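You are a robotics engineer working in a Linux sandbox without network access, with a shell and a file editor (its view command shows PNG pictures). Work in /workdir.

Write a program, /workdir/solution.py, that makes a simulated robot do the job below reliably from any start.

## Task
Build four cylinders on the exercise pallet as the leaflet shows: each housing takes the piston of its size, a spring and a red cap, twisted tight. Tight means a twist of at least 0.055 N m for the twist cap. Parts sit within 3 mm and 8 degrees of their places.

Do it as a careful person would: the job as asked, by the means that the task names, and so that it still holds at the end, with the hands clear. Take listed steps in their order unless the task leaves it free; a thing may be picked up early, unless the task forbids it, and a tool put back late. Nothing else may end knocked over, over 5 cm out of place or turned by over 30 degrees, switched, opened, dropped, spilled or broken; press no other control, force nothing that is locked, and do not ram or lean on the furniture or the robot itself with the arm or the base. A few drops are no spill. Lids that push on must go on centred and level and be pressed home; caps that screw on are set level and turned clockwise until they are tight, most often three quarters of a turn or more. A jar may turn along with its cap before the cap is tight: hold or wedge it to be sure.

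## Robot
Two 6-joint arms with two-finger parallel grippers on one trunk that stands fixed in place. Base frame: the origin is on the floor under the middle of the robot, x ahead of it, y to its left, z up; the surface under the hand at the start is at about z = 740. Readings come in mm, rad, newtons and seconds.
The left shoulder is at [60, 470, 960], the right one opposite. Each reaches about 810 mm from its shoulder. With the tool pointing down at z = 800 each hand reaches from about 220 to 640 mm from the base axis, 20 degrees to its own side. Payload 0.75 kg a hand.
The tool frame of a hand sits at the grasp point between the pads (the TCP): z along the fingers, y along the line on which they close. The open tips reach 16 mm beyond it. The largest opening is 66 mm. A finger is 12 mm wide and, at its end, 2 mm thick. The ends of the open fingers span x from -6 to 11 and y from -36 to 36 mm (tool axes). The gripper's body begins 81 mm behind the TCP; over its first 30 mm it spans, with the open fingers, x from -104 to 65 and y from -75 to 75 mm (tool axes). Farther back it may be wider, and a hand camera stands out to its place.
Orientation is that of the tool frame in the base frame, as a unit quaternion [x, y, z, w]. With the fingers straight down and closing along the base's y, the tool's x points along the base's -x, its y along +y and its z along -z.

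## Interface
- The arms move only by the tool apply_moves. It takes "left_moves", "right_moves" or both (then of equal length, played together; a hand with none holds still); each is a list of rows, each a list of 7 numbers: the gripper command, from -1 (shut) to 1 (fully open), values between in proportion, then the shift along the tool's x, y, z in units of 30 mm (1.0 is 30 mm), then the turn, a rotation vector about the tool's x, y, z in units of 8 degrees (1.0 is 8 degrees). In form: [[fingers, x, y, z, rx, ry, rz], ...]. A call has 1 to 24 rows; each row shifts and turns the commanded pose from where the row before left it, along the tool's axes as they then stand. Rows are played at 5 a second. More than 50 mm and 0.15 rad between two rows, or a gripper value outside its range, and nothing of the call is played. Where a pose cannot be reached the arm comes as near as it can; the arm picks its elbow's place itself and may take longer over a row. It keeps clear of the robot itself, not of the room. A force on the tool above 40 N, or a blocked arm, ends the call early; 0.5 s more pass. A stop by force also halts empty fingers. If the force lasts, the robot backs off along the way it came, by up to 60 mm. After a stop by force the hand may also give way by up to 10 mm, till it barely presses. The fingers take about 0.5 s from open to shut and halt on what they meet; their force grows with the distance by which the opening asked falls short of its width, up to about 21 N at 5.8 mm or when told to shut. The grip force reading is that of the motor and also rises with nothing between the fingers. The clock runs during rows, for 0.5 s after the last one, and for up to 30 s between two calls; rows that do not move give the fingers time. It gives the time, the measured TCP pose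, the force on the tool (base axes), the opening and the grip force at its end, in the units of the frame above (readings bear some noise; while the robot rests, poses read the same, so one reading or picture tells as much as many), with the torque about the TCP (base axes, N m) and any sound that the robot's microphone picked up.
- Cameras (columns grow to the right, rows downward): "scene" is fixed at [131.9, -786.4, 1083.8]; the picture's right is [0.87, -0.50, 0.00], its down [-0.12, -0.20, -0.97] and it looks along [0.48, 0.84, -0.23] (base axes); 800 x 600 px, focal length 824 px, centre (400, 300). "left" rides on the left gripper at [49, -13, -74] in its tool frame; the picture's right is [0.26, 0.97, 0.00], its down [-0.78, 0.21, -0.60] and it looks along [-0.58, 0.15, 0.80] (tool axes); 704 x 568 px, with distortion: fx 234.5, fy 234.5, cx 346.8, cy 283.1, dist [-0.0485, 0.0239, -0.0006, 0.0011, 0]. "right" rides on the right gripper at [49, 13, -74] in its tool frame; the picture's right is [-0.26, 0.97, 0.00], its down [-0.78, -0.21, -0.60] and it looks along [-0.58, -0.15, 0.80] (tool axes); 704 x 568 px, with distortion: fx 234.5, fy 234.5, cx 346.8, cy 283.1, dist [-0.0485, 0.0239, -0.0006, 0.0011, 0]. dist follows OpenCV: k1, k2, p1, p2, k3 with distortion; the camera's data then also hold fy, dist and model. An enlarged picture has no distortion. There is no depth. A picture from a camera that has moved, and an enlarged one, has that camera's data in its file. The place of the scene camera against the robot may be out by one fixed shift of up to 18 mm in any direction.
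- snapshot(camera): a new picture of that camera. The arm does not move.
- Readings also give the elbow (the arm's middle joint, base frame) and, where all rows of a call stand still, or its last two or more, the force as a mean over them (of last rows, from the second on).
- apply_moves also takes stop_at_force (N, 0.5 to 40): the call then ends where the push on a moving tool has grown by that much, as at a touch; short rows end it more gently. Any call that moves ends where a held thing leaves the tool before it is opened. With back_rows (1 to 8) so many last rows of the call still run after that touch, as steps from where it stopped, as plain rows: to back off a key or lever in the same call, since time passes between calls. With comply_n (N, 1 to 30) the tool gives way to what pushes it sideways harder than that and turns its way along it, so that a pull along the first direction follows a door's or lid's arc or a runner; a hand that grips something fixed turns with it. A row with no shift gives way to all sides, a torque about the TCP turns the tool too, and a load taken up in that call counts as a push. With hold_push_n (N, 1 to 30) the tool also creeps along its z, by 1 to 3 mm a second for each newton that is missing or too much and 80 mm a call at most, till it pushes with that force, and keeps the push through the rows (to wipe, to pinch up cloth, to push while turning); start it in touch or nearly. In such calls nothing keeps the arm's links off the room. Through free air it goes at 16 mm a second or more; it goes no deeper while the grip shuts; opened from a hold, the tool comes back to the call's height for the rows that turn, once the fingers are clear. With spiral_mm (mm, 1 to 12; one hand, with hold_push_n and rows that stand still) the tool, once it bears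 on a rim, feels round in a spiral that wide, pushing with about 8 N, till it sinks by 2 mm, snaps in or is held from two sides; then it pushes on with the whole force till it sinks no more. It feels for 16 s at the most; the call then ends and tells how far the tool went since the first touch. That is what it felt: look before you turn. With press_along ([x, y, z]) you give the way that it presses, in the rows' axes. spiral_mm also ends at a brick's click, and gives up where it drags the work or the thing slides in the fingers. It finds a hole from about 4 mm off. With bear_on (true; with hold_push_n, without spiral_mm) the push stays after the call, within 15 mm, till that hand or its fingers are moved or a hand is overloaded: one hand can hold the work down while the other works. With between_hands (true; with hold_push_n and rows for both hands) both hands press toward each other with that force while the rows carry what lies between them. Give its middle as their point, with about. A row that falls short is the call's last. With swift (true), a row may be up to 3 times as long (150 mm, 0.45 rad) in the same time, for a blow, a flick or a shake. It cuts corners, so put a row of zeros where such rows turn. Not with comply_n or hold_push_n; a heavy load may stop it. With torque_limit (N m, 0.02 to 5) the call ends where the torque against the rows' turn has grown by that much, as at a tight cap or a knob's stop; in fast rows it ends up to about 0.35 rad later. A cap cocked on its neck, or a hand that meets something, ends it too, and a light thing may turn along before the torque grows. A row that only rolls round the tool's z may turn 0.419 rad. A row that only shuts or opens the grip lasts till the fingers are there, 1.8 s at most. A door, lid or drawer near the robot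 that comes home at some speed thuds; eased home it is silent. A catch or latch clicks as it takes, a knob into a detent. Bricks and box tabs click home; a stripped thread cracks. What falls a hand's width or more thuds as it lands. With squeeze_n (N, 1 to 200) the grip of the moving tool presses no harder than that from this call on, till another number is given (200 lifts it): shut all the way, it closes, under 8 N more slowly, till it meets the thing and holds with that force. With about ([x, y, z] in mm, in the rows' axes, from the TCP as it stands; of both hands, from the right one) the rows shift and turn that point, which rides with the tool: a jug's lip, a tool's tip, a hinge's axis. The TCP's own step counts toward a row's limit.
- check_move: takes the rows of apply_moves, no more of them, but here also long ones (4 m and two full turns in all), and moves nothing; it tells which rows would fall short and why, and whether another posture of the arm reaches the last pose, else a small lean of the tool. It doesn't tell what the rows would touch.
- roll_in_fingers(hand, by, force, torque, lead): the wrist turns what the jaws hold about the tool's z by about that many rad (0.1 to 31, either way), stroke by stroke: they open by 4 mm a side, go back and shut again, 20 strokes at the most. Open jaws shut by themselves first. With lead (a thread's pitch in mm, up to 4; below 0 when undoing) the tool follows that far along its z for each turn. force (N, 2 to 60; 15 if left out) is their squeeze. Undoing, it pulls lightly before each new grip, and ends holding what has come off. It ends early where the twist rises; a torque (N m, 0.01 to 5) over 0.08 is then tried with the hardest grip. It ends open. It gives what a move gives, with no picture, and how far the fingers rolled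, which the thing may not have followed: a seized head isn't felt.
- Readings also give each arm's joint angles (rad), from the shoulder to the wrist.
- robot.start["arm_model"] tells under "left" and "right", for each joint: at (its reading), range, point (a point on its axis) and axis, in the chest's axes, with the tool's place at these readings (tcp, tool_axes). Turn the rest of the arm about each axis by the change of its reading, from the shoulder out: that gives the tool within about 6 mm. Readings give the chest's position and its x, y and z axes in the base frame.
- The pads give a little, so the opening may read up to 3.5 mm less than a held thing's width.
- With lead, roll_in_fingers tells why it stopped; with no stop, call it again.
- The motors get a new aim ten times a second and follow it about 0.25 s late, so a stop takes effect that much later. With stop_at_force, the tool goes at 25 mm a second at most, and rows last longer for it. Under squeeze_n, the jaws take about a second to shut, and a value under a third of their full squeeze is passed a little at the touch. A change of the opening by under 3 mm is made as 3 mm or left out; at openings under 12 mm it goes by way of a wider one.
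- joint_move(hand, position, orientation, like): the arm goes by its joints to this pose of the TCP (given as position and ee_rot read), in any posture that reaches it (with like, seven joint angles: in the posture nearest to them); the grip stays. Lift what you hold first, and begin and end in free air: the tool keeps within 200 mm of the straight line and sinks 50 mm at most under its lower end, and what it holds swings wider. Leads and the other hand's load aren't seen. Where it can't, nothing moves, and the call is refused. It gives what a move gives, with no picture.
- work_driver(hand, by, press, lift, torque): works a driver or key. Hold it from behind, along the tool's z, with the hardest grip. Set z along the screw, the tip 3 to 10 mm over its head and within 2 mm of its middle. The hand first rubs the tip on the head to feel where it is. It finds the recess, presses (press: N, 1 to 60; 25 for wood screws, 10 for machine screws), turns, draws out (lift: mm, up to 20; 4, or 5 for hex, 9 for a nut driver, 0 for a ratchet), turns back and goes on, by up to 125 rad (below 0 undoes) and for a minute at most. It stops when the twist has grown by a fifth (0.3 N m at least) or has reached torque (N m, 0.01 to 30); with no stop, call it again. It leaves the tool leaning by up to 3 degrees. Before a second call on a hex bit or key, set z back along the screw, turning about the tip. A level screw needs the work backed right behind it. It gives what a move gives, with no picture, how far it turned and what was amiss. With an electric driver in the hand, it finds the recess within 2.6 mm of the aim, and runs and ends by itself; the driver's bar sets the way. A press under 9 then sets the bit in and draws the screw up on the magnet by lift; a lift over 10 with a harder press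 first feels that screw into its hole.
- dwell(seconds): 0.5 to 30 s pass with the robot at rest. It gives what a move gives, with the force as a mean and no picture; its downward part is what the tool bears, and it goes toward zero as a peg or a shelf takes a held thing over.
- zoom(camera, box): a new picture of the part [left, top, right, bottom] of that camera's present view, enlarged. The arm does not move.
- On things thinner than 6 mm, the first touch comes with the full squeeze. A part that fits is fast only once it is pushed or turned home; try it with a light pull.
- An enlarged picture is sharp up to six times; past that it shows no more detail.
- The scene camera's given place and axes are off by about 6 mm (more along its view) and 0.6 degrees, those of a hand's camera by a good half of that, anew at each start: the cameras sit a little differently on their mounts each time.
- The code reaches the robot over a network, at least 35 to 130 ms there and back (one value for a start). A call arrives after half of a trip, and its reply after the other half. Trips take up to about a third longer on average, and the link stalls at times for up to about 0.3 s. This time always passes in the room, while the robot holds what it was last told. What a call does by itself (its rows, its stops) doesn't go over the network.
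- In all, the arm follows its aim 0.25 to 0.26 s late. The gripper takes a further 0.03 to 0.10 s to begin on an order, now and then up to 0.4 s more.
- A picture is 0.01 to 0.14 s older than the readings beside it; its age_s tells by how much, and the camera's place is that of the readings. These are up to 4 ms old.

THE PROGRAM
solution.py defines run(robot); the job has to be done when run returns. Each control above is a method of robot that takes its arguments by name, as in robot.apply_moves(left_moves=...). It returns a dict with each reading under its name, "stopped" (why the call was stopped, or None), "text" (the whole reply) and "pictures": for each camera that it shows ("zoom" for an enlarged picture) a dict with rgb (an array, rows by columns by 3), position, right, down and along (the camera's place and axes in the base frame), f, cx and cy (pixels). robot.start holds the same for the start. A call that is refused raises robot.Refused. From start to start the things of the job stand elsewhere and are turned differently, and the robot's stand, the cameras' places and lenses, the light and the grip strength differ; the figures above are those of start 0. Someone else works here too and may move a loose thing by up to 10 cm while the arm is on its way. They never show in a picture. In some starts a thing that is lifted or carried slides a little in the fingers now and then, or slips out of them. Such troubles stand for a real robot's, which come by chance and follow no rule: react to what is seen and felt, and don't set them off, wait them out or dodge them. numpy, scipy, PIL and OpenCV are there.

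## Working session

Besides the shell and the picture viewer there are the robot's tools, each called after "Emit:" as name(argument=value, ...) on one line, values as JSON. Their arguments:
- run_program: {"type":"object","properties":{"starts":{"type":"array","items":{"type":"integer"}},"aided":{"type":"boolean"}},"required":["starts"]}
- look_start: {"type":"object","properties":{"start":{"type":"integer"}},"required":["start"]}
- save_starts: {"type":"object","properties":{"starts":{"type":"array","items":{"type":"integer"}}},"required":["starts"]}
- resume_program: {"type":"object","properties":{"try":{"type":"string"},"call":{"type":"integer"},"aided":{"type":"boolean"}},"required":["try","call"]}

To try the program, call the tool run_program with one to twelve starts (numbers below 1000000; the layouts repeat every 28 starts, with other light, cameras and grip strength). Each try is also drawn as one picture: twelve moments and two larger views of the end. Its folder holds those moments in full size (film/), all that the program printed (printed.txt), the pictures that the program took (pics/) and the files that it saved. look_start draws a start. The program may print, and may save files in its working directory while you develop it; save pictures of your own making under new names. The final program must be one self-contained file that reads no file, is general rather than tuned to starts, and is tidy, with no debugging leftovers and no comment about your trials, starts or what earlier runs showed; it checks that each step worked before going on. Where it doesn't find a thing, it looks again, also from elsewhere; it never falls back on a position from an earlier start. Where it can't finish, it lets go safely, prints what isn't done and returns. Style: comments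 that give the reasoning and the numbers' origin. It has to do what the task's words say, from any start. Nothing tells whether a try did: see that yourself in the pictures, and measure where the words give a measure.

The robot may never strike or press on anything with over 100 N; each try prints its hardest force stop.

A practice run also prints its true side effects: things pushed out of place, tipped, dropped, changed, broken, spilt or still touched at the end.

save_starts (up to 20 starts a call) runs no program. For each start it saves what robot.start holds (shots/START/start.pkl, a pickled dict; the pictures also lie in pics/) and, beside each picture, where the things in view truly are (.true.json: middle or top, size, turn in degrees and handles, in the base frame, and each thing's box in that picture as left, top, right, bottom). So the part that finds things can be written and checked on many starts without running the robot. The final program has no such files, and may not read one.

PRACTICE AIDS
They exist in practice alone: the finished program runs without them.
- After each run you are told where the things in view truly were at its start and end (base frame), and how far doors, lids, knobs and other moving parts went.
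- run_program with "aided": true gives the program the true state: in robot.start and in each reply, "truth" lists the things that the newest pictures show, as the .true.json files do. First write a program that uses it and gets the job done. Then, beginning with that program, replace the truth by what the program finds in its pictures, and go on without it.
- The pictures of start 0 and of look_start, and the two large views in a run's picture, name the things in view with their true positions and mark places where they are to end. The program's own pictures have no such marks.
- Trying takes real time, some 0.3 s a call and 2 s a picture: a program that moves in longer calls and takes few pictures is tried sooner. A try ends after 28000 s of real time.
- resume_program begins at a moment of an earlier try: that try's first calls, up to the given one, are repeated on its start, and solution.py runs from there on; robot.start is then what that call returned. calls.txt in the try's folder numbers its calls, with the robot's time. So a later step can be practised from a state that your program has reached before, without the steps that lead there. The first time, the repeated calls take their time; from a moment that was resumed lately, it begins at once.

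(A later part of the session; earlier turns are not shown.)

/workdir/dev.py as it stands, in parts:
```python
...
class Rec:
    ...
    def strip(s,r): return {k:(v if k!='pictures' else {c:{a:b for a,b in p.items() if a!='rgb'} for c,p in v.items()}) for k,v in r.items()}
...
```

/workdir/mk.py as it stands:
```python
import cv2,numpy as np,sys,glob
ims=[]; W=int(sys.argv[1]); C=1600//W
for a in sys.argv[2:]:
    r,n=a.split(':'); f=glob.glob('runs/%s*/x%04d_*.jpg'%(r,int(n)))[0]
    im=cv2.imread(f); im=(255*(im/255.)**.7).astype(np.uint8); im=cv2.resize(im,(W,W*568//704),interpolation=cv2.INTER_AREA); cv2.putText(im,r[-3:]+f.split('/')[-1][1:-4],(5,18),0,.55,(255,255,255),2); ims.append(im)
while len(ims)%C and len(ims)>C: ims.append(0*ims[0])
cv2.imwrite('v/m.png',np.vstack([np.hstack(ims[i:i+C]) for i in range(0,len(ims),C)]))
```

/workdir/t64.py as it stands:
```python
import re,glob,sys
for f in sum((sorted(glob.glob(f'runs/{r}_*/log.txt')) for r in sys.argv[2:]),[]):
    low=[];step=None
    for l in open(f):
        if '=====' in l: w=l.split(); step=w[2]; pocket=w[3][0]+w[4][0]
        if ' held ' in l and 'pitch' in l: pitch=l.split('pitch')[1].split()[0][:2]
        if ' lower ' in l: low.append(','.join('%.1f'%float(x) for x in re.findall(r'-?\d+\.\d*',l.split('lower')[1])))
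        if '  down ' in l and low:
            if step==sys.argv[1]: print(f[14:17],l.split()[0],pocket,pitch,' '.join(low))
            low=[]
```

```bash
cd /workdir && python3 t64.py 3 051 | cut -c1-260 | head -70; grep -h PROBE runs/05[23]*/log.txt | cut -c1-200
```

```text
225 #459 fl 41 -1.8,-0.4,27.9,0.0 -1.2,-0.4,26.2,0.3 -1.0,-0.2,23.2,-0.7 -0.4,-0.3,22.9,0.2 0.5,-0.1,23.2,1.5 1.3,-0.1,23.1,1.7
225 #519 fr 34 -1.4,-1.1,26.8,0.0 -0.0,-1.2,26.4,1.6 0.0,-1.1,24.6,1.8 1.3,-0.4,24.5,2.0 1.3,0.4,22.5,2.0
225 #598 nl 26 -0.8,-0.2,27.9,0.0 0.1,0.0,26.0,0.1 0.3,-0.2,24.0,0.1 1.0,-0.2,24.1,2.2 0.8,-0.1,22.9,3.0 1.7,0.1,22.7,3.1
225 #626 nl 25 -2.4,-0.0,28.5,0.0 -1.4,-0.0,26.9,0.4 0.1,0.2,26.6,2.1 0.7,0.5,25.3,2.8 0.8,0.5,25.3,3.1 1.0,0.6,24.8,2.9 1.6,0.6,22.3,2.4
225 #683 nr 26 -2.3,-0.2,27.9,0.0 -1.4,-0.1,27.5,1.6 0.5,0.0,27.6,3.6 1.4,0.1,27.0,5.0
225 #696 nr 33 -2.3,-0.4,26.6,0.0 -1.3,-0.0,25.7,1.1 -0.3,0.2,24.8,2.2 0.9,0.4,24.5,2.2 1.8,0.6,23.6,1.6 1.7,0.3,22.9,2.6
230 #576 fl 43 -2.1,-1.0,27.0,0.0 -1.7,-0.3,26.0,1.0 -1.6,0.1,23.9,0.9 1.6,0.4,23.7,2.6 2.4,0.3,24.1,4.7 2.6,0.4,24.5,7.1
230 #588 fl 45 -2.8,-0.6,27.2,0.0 -2.0,-0.4,26.9,1.7 -1.9,-0.4,26.9,3.7 -0.6,-0.2,25.2,4.0 0.8,0.3,25.9,5.0 3.0,1.0,27.0,8.1
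230 #617 fl 23 -2.3,0.4,27.4,0.0 -1.9,0.4,27.0,1.6 -1.3,0.6,25.6,2.2 -0.7,0.4,25.6,4.2 0.3,0.5,24.5,5.1
230 #629 fl 24 -2.1,-0.8,27.2,0.0 -1.8,-0.5,26.2,1.0 -1.2,-0.4,26.2,3.0 -0.2,0.2,24.0,2.8 1.2,0.1,22.9,2.0
230 #689 fr 32 -1.4,-0.7,28.2,0.0 -1.4,-0.5,26.4,0.2 -0.7,-0.5,26.1,1.9 -0.7,0.4,23.6,1.4 1.3,0.5,23.4,1.5 1.7,0.5,23.5,3.0
230 #746 nl 26 -2.0,-0.8,28.7,0.0 -2.4,-1.0,26.3,-0.4 -1.6,-0.8,26.4,1.7 -0.7,-0.1,23.0,0.3 0.8,-0.2,23.2,1.5 1.1,0.0,23.2,1.8
230 #775 nl 28 -2.7,-0.1,27.8,0.0 -2.5,-0.1,25.3,-0.5 -0.5,-0.3,24.9,1.2 -0.5,0.0,22.6,0.9 0.3,0.1,22.6,1.9 2.1,0.0,23.4,3.0
230 #832 nr 26 -2.3,-0.9,27.7,0.0 -1.3,-0.9,26.6,0.9 -0.8,0.4,23.5,-0.2 -0.3,0.5,23.0,0.8 0.7,0.4,22.8,1.6 1.4,0.3,22.0,1.1
231 #610 fl 23 -1.2,-1.1,26.9,0.0 -1.4,0.2,25.8,0.9 -0.7,0.2,24.2,1.3 -0.4,0.1,21.9,1.0
231 #669 fr 44 -2.6,-0.1,27.6,0.0 -2.0,-0.2,27.0,1.4 -1.5,-0.0,24.2,0.6 0.6,0.5,23.9,2.4 1.0,0.5,24.1,2.8 1.7,0.5,24.3,3.3 3.3,0.8,24.8,5.8
231 #685 fr 45 -1.2,-1.3,28.5,0.0 -1.4,-0.1,26.1,-0.4 0.2,-0.2,26.4,1.8 0.5,-0.2,26.4,3.9 1.4,0.2,26.2,5.7
231 #698 fr 42 -2.1,-0.9,27.7,0.0 -1.9,-0.2,25.9,0.1 -1.8,-0.2,24.9,1.2 0.8,-0.3,25.2,3.5 1.5,-0.4,25.2,3.8 2.2,-0.5,25.4,6.0
231 #725 fr 29 -1.2,0.3,27.3,0.0 -1.1,0.2,27.0,1.7 -1.4,0.3,26.4,3.1 0.4,0.2,26.5,5.2
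231 #737 fr 33 -2.6,-0.6,28.1,0.0 -2.1,-0.6,25.1,-0.9 -1.8,-0.7,25.1,1.1 -1.0,-0.9,23.4,1.4 0.2,-1.0,22.9,1.2 1.0,-1.3,22.2,1.5
231 #792 nl 29 -1.3,-0.0,27.9,0.0 -1.1,-0.1,25.6,-0.3 -1.2,0.1,22.5,-1.4 -0.3,0.1,21.6,-1.3
231 #848 nr 22 -2.4,0.1,28.0,0.0 -0.9,0.1,26.8,0.7 -0.6,0.2,24.9,0.8 0.0,0.0,23.8,1.8 1.0,0.1,23.3,1.6
231 #875 nr 26 -1.9,-0.2,28.7,0.0 -1.6,-0.2,27.1,0.4 -1.3,-0.2,26.2,1.5 -0.2,-0.0,25.1,2.4 0.4,-0.3,24.9,2.5 2.0,-0.4,25.3,3.2 2.1,-0.5,25.4,5.3
231 #888 nr 31 -1.9,-1.1,28.0,0.0 -1.5,-0.9,25.7,-0.3 -1.2,-0.5,23.9,-0.1 0.8,-0.6,23.6,1.4 1.4,-0.6,23.2,1.4 2.1,-0.7,22.8,2.2
232 #513 fl 23 -1.3,0.0,26.9,0.0 -1.1,0.1,26.9,2.0 -0.8,0.1,26.0,3.1 0.4,0.1,25.4,4.5 0.9,0.1,22.4,1.8 2.2,0.1,22.4,2.1
232 #571 fr 41 -2.5,-0.6,27.9,0.0 -2.1,0.2,27.3,1.4 -1.9,0.3,26.8,2.9 -0.8,0.4,25.0,3.0 -0.3,0.4,23.4,1.8 1.6,0.5,23.9,2.6 2.4,0.5,24.1,4.7 3.1,0.4,24.6,7.1
232 #587 fr 43 -1.5,-1.2,28.7,0.0 -1.4,-0.3,26.2,-0.5 -1.3,-0.5,25.6,0.9 -0.6,-0.5,25.4,2.7 2.0,-0.6,25.4,3.0 4.4,-0.4,25.2,4.9 4.9,-0.4,25.1,6.8
232 #600 fr 46 -2.7,-0.2,28.3,0.0 -2.2,-0.4,27.4,1.1 -1.9,-0.1,25.3,1.0 -0.4,0.0,25.1,2.8 1.1,0.2,26.1,4.1 1.5,0.2,26.4,6.4
232 #634 fr 29 -2.2,-1.3,28.8,0.0 -2.5,-0.9,27.2,0.4 -0.9,-0.7,27.3,2.4 -0.1,-0.6,27.1,4.2 1.6,-0.3,26.6,5.8
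232 #646 fr 35 -0.9,-0.3,28.2,0.0 -1.4,-0.3,27.1,0.9 -0.4,-0.1,26.0,1.8 -0.2,-0.2,24.2,2.0 1.7,0.1,22.9,1.0 2.4,0.1,22.6,1.7
232 #706 nl 29 -1.2,0.1,27.7,0.0 -1.5,-0.1,26.7,1.0 -1.0,-0.1,24.1,0.4 -0.6,0.0,23.3,1.6 1.2,0.8,22.7,1.3 1.9,1.1,22.5,2.1
232 #765 nr 24 -1.3,-0.1,26.6,0.0 -0.6,-0.1,26.4,1.8 0.4,0.2,25.8,3.2 -0.1,-0.1,22.8,2.2 1.1,0.1,22.7,2.4
238 #531 fl 23 -1.8,-1.0,27.2,0.0 -1.8,-0.8,27.2,2.0 -1.9,-0.5,25.8,2.6 -1.0,-0.5,25.0,3.8 1.4,0.3,22.0,1.1
238 #595 fr 34 -1.5,0.0,27.7,0.0 -1.6,0.0,26.3,0.6 -1.0,0.0,25.2,1.5 -0.3,0.1,23.4,0.0 -0.3,0.1,23.4,1.4 1.2,0.3,22.9,1.2 1.7,0.3,22.7,2.0
238 #650 nl 25 -2.6,-1.0,26.8,0.0 -2.2,-0.9,26.7,1.9 -1.2,-0.6,26.5,3.8 -0.6,-0.6,26.2,5.5
238 #662 nl 26 -0.9,-0.5,27.1,0.0 -0.4,-0.4,27.2,2.1 -0.0,-0.7,26.3,3.2 0.1,-0.5,24.4,3.3 0.4,0.4,23.0,2.2 1.5,0.6,22.9,2.4
238 #749 nr 24 -3.4,-1.2,27.5,0.0 -2.3,-1.2,26.4,0.9 -0.8,-1.3,26.5,3.0 -0.1,-1.3,26.2,4.7 1.2,-0.9,23.5,4.0
238 #763 nr 20 -1.9,-0.6,27.8,0.0 -1.9,0.2,26.4,0.7 -1.2,0.2,26.3,2.5 0.0,0.2,25.7,3.9 0.8,0.3,25.3,5.5
238 #774 nr 24 -2.2,-0.8,27.9,0.0 -1.8,-0.1,24.8,-1.1 -0.5,-0.2,24.1,0.2 1.0,-0.3,23.1,1.2 1.1,-0.2,23.0,2.1
240 #585 fl 16 -1.0,-0.1,26.9,0.0 -0.5,-0.1,27.0,2.0 -0.3,-0.3,25.6,2.7 0.2,-0.3,22.6,1.7 0.8,-0.2,21.7,1.1
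240 #643 fr 36 -2.2,0.3,27.8,0.0 -2.4,0.4,26.3,0.4 -1.9,0.5,26.3,2.5 -1.5,0.2,25.4,3.5 0.4,0.4,23.4,1.9 1.3,0.2,23.4,2.2
240 #701 nl 25 -3.2,-1.2,27.9,0.0 -2.2,-0.8,26.0,0.2 -1.7,-0.7,26.0,2.1 -1.5,0.2,22.8,1.0 -0.3,0.6,22.4,1.5
240 #762 nr 25 -3.0,-0.5,27.9,0.0 -1.9,-0.3,26.6,0.7 -1.4,-0.3,26.4,2.4 -0.5,0.3,23.2,1.2 0.2,0.3,23.0,2.2 1.1,0.7,22.1,1.6
243 #496 fl 20 -0.8,-0.2,28.1,0.0 -0.8,-0.2,26.2,0.1 -0.9,-0.3,23.8,-0.3 0.5,-0.1,22.4,0.1 0.6,-0.1,22.4,1.1 0.6,-0.0,22.2,1.9
243 #559 fr 35 -2.2,-0.8,26.9,0.0 -1.1,-0.8,26.5,1.5 -0.0,-0.4,25.8,2.9 0.4,-0.2,25.6,4.6 2.1,0.1,25.6,5.0 3.1,0.4,25.6,6.9
243 #572 fr 38 -2.8,-0.3,27.2,0.0 -1.5,-0.2,25.4,0.2 -1.5,-0.2,24.6,1.4 -0.9,-0.2,24.1,1.2 0.8,-0.3,24.1,3.2 2.5,0.2,25.0,4.4 2.6,0.3,25.1,6.5
243 #583 fr 40 -1.3,-0.6,28.1,0.0 -1.3,-0.4,27.2,1.1 -0.5,-0.3,27.0,2.9 0.3,-0.3,27.5,5.4
243 #593 fr 42 -1.9,0.1,27.7,0.0 -1.1,0.4,27.2,1.5 -0.0,0.5,27.3,3.5 0.7,0.5,27.8,6.0
243 #624 fr 30 -1.5,-1.2,28.3,0.0 -1.6,-1.2,27.5,1.2 -0.4,-1.0,27.4,3.1 0.1,0.2,27.1,4.8 0.6,1.7,27.1,6.8
243 #641 fr 39 -0.6,-1.8,30.2,0.0 -0.6,-1.7,30.1,1.9 -0.0,-1.5,29.4,3.2 1.0,-1.3,28.9,4.7 1.7,-1.3,28.2,5.9
243 #655 fr 40 -1.1,-0.6,28.3,0.0 0.5,-0.5,28.4,2.2 0.7,-0.5,28.4,4.2 0.5,0.2,24.4,2.1 1.3,-0.0,25.0,3.0 1.6,-0.0,25.1,5.1
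243 #671 fr 44 -1.7,-0.5,28.1,0.0 -1.6,-0.5,26.0,-0.1 -1.3,0.2,25.1,1.1 -0.5,0.3,25.0,2.9 1.5,-0.3,25.8,4.1 2.8,-0.5,26.8,7.1
247 #491 fl 41 -1.2,-0.0,27.5,0.0 -1.0,-0.0,25.9,0.4 -0.6,0.1,23.8,0.3 0.1,0.2,23.5,1.8 1.9,-0.1,23.5,2.1
247 #502 fl 41 -1.5,-1.3,28.4,0.0 -1.3,-1.1,26.9,0.5 -0.7,-0.7,25.7,1.3 -0.6,-0.7,25.6,3.2 -0.1,-0.5,25.5,5.1
247 #513 fl 42 -1.8,-0.5,28.7,0.0 -0.7,-0.1,27.2,0.5 -0.7,-0.1,26.0,1.3 -0.5,-0.1,25.9,3.2 -0.0,-0.0,25.7,5.0
247 #524 fl 46 -1.8,-0.5,27.5,0.0 -1.6,-0.0,26.4,0.9 -0.4,-0.2,24.9,1.4 1.2,-0.0,25.9,2.7 1.8,-0.1,26.2,5.0
247 #557 fl 21 -2.2,0.1,28.3,0.0 -2.1,0.2,28.1,1.8 -1.9,0.4,25.9,1.6 -1.2,0.4,25.5,3.2 0.2,0.2,22.1,0.1
247 #615 fr 34 -1.7,-0.2,26.9,0.0 -1.6,-0.1,26.7,1.8 -1.4,-0.0,26.6,3.7 -0.2,0.5,23.1,2.2 1.2,0.7,22.4,1.8
247 #670 nl 25 -2.1,-0.9,27.4,0.0 -2.2,-0.5,26.6,1.2 -0.8,-0.4,26.6,3.2 -0.2,0.1,24.7,3.3 1.2,0.3,22.9,1.8
247 #695 nl 30 -2.6,-0.4,27.7,0.0 -2.4,-0.5,25.5,-0.2 -1.5,-0.2,24.9,1.2 -1.0,-0.0,24.9,3.2 0.4,-0.0,24.1,2.6 1.1,0.0,23.5,2.4
247 #751 nr 24 -2.7,-0.6,27.0,0.0 -2.2,-0.5,26.3,1.2 -0.7,-0.6,25.6,2.5 0.2,-0.3,23.8,1.1 0.5,-0.3,23.8,2.8 1.8,0.9,22.1,1.5
#690 PROBE -4 0 [-0.5  0.3 22.1] tilt [-0.2  0.2] 27.7/2.0 26.1/1.9 25.2/2.5 24.7/3.5 23.1/3.4 22.1/3.9 22.0/5.3
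#702 PROBE -3 0 [-0.4  0.8 26.4] tilt [-1.6 -0.1] 26.9/1.2 26.0/1.8 26.5/3.7 26.4/5.1
#716 PROBE -2 0 [ 0.7  0.4 26.1] tilt [ 1.  -0.3] 27.0/1.1 27.0/2.6 25.7/2.8 25.6/4.2 26.0/6.1
#730 PROBE -1.30 0 [ 0.9  0.1 22.6] tilt [1.6 0.8] 26.7/-0.0 25.6/0.4 25.5/1.9 22.0/-0.1 22.2/1.6 22.4/3.2 22.2/4.5 22.5/6.3
#743 PROBE 4 0 [ 7.5  0.4 26.2] tilt [-2.4  0.1] 26.9/0.6 26.1/1.3 26.0/2.7 26.0/4.2 26.2/6.0
#753 PROBE 3 0 [ 4.9 -0.7 26.1] tilt [-0.9  0.2] 27.0/1.8 26.1/2.4 26.1/3.9 26.1/5.4
#767 PROBE 2 0 [ 3.9 -0.2 26. ] tilt [-1.9  0.3] 26.1/1.1 26.1/2.6 26.0/4.0 26.0/5.5
#782 PROBE 1.30 0 [ 4.7  0.  25.9] tilt [-1.5  0.2] 25.9/0.3 25.8/1.7 25.9/3.2 25.9/4.7
#794 PROBE 0 2 [ 3.6  2.6 25.9] tilt [-1.  0.] 27.2/0.8 27.1/2.2 25.9/2.5 25.9/4.0 25.9/5.6
#804 PROBE 0 -2 [ 2.6 -2.8 26.1] tilt [-0.5  0.3] 26.2/1.1 26.1/2.5 26.2/4.1 26.1/5.6
#819 PROBE 0 1 [ 3.4  2.7 26.3] tilt [-2.7 -0.3] 26.3/1.5 26.2/2.9 26.2/4.4 26.2/5.9
#830 PROBE 0 -1 [ 3.  -0.9 26. ] tilt [-1.   0.1] 26.2/-0.2 26.3/1.4 26.0/2.6 26.0/4.1 26.0/5.6
#845 PROBE -0.60 0 [ 3.   1.3 26.2] tilt [-6.3 -0. ] 27.7/1.7 26.3/1.8 26.2/3.2 26.2/4.7
#859 PROBE 0.60 0 [ 2.7 -0.2 26. ] tilt [-1.5 -0.1] 27.1/0.2 26.9/1.4 26.1/2.1 26.0/3.5 26.0/5.0
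#874 PROBE 0 0 [ 4.2 -0.3 25.7] tilt [-1.4  0.4] 27.0/1.5 27.0/3.0 25.7/3.2 25.7/4.7
```

```bash
cd /workdir && ls runs/053*/ | head -50 | tr '\n' ' '; python3 mk.py 400 053:690 053:692 053:702 053:704 053:730 053:732 053:743 053:745
```

```text
calls.txt film film.png log.txt pics printed.txt solution.py x0664_scan.jpg x0664_scan.npz x0665_rec.jpg x0665_rec.npz x0667_watch.jpg x0667_watch.npz x0671_watch.jpg x0671_watch.npz x0675_held.jpg x0675_held.npz x0676_housing.jpg x0676_housing.npz x0690_held.jpg x0690_held.npz x0692_held.jpg x0692_held.npz x0702_held.jpg x0702_held.npz x0704_held.jpg x0704_held.npz x0716_held.jpg x0716_held.npz x0718_held.jpg x0718_held.npz x0730_held.jpg x0730_held.npz x0732_held.jpg x0732_held.npz x0743_held.jpg x0743_held.npz x0745_held.jpg x0745_held.npz x0753_held.jpg x0753_held.npz x0755_held.jpg x0755_held.npz x0767_held.jpg x0767_held.npz x0769_held.jpg x0769_held.npz x0782_held.jpg x0782_held.npz x0784_held.jpg 
```

View /workdir/v/m.png

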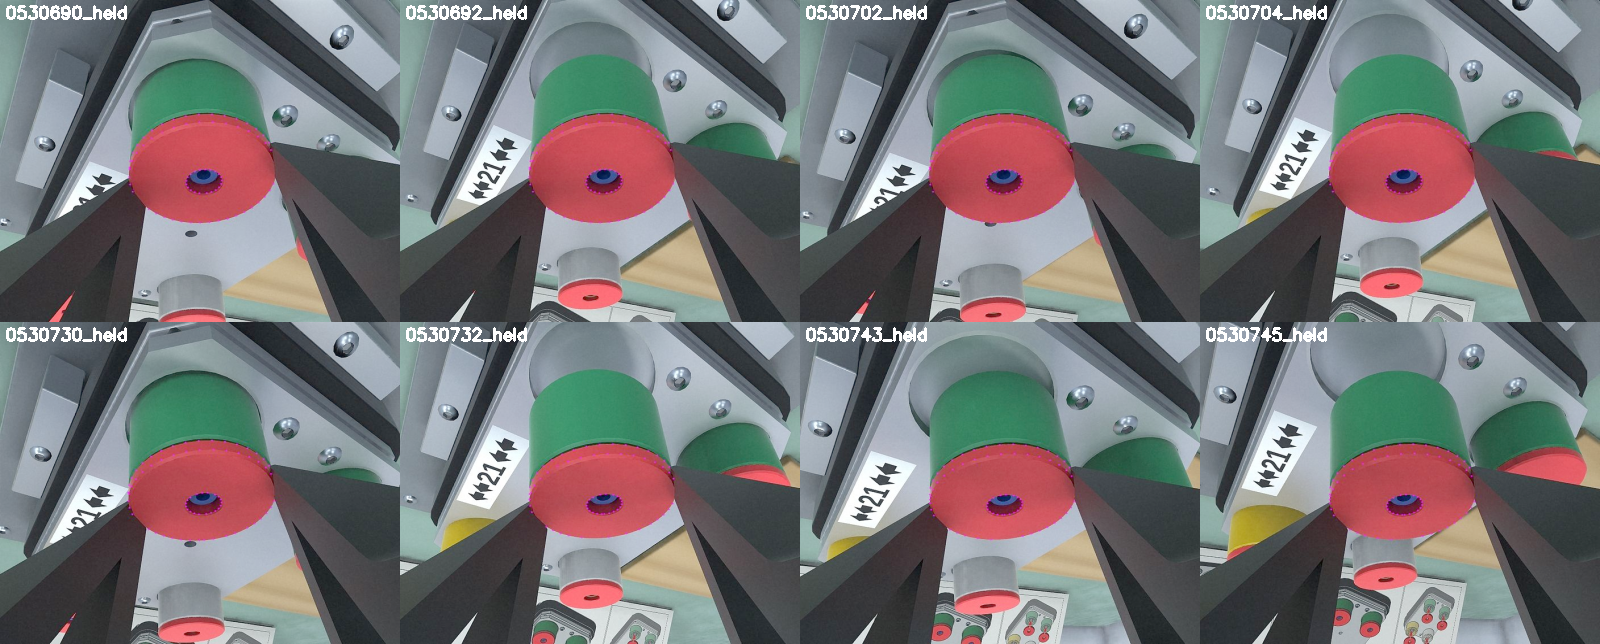

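```bash
cd /workdir && python3 - <<'E'
import re,glob,numpy as np
R=[]
for f in sorted(glob.glob('runs/051_*/log.txt')):
    prev=''
    for l in open(f):
        if 'seated? red' in l:
            x=[float(a) for a in re.findall(r'-?\d+\.\d*',l.split('cap')[1])]
            R.append(x+['True' in l,prev=='down'])
            if 'False' in l: print(f[14:17],l.strip(),prev)
        if '  down ' in l: prev='down'
        if ' twist ' in l: prev='twist'
R=np.array(R,float)
for k in(0,1):
    A=R[(R[:,5]==1)&(R[:,6]==k)]; print(len(A),'score',np.percentile(A[:,0],[0,5,50]),'xy',np.percentile(np.hypot(A[:,1],A[:,2]),[50,95,100]),'z',np.percentile(A[:,3],[0,5,50,95,100]),'tilt',np.percentile(A[:,4],[50,95,100]))
E
grep -h " twist " runs/051_start23[128]/log.txt | cut -c1-120 | head -50
```

```text
225 #601  seated? red cap False 0.90 [1.3 0.9 0.8] tilt 3.70 down
225 #603  seated? red cap False 0.90 [1.3 0.6 0.6] tilt 3.32 down
230 #749  seated? red cap False 0.90 [1.2 0.4 1.2] tilt 4.74 down
230 #751  seated? red cap False 0.89 [1.2 0.4 1.4] tilt 4.66 down
231 #851  seated? red cap False 0.89 [0.4 1.1 1.1] tilt 4.54 down
231 #853  seated? red cap False 0.89 [0.8 1.1 1.3] tilt 4.55 down
247 #673  seated? red cap False 0.86 [ 1.6 -0.   2. ] tilt 4.75 down
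247 #675  seated? red cap False 0.88 [1.8 0.2 1.7] tilt 4.61 down
92 score [0.73   0.7755 0.83  ] xy [1.21035598 2.00448881 2.41867732] z [-1.    -0.7   -0.2    0.245  0.5  ] tilt [0.405 0.599 1.   ]
58 score [0.69  0.757 0.85 ] xy [1.10420191 1.77662018 1.94164878] z [-0.3   -0.215  0.25   0.815  1.1  ] tilt [0.38  0.656 0.76 ]
#623   twist left lean 30.00 drift [-2.2 -0.4 -2.3] F 23.00 [-2.5 -3.3 -0.9 11.3]
#634   twist left lean 30.00 drift [-3.2 -2.  -2.4] F 21.30 [13.7 10.3  4.6  9.7]
#644   twist left lean 30.00 drift [-5.3  2.4 -3.3] F 28.20 [ 8.4 12.1 11.6 15.8]
#749   twist left lean 45.00 drift [-2.4  0.1 -1.7] F 25.20 [ 7.2 -3.4 11.5 19. ]
#759   twist left lean 45.00 drift [-3.2  1.1 -3.4] F 22.10 [20.2  6.7 10.6 -4.2]
#769   twist left lean 40.00 drift [-2.8 -3.  -1.5] F 23.60 [17.6  6.4 10.8 14.2]
#805   twist right lean 40.00 drift [ 2.1 -2.2 -0.8] F 24.80 [ 6.4  1.2  3.3 -0.6]
#815   twist right lean 40.00 drift [ 2.1 -3.1 -0.4] F 25.30 [12.7 11.9  7.8  6.1]
#825   twist right lean 40.00 drift [ 1.4 -1.5 -0.6] F 24.20 [ 6.8 10.2  8.7  6.2]
#901   twist left lean 20.00 drift [-1.1  1.5 -1.9] F 24.50 [-5.9  0.8  0.3  8.1]
#911   twist left lean 20.00 drift [-1.4 -0.7 -2. ] F 22.60 [18.  23.8  7.5 13.2]
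#922   twist left lean 20.00 drift [-2.3  0.8 -2.1] F 21.60 [11.4 17.5 12.1 10.6]
#525   twist left lean 30.00 drift [-0.7 -0.7 -0.3] F 23.40 [ 1.7  3.   5.6 14.3]
#535   twist left lean 30.00 drift [-2.  -2.  -0.4] F 23.40 [16.5 24.8  8.6  8.7]
#545   twist left lean 30.00 drift [-1.6 -2.9 -0.5] F 23.10 [14.1 17.8 10.2  9.1]
#659   twist left lean 45.00 drift [-1.5  0.1 -0.5] F 26.40 [4.  7.1 7.9 5.7]
#669   twist left lean 45.00 drift [-2.9 -1.1 -0.1] F 26.00 [17.5  9.  14.7 12.2]
#680   twist left lean 45.00 drift [-3.2 -4.  -0.1] F 23.50 [18.8 12.8 11.1 11.8]
#718   twist right lean 35.00 drift [ 1.3 -2.  -1.1] F 23.90 [3.1 0.2 3.  2.1]
#730   twist right lean 35.00 drift [ 2.8 -2.1 -0.7] F 21.70 [14.3  9.9  9.8 14.1]
#740   twist right lean 35.00 drift [ 3.7 -3.  -0.7] F 22.30 [17.3 12.1 10.5 11.6]
#777   twist right lean 25.00 drift [ 0.6 -1.7 -1.3] F 24.00 [-0.3 -0.8  2.3  7.2]
#788   twist right lean 25.00 drift [ 4.9 -3.  -1.4] F 22.80 [14.6  9.6  5.3  6.9]
#798   twist right lean 25.00 drift [ 3.1 -0.2 -1.2] F 22.40 [14.  12.4  6.7 10.9]
#543   twist left lean 30.00 drift [-1.4  0.5 -0.5] F 24.30 [ 3.   7.   9.7 13.5]
#553   twist left lean 30.00 drift [-1.5 -2.4 -0.5] F 23.20 [17.4 16.7 14.1 13.3]
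#564   twist left lean 30.00 drift [-2.3 -1.7 -0.4] F 21.20 [15.6 15.1 10.5 11.1]
#607   twist right lean 45.00 drift [-0.6 -0.2 -0.8] F 24.20 [ 2.2  2.3  8.9 13.5]
#618   twist right lean 45.00 drift [ 3.6 -4.5 -0.6] F 23.40 [17.8 14.   8.8 10.7]
#628   twist right lean 45.00 drift [ 2.8 -3.2 -0.9] F 23.70 [16.1  7.4  9.   6.7]
#674   twist right lean 35.00 drift [-0.3 -2.3 -1.2] F 25.10 [8.  6.8 6.8 9.3]
#684   twist right lean 35.00 drift [ 1.9 -2.2 -1.3] F 22.00 [17.9 12.7  7.7  8.4]
#694   twist right lean 35.00 drift [ 0.3 -4.1 -2.3] F 26.20 [15.   9.1  5.2  6.6]
#705   twist right lean 35.00 drift [ 4.1 -2.9 -1.1] F 22.70 [14.1 12.1 15.  10.7]
#715   twist right lean 35.00 drift [ 2.9 -2.  -0.7] F 21.50 [11.  11.4  9.9  9.2]
#726   twist right lean 35.00 drift [ 4.2 -2.9 -0.8] F 21.50 [13.5 13.  10.9 12.8]
#786   twist right lean 20.00 drift [ 1.3 -1.1 -1.5] F 22.20 [ 2.4  1.4  6.3 10.1]
#798   twist right lean 20.00 drift [ 2.8 -3.7 -1.5] F 23.20 [22.  12.9 10.4  5.4]
#808   twist right lean 20.00 drift [ 1.9 -1.6 -1.4] F 21.50 [15.2 17.4 12.5 16. ]
```

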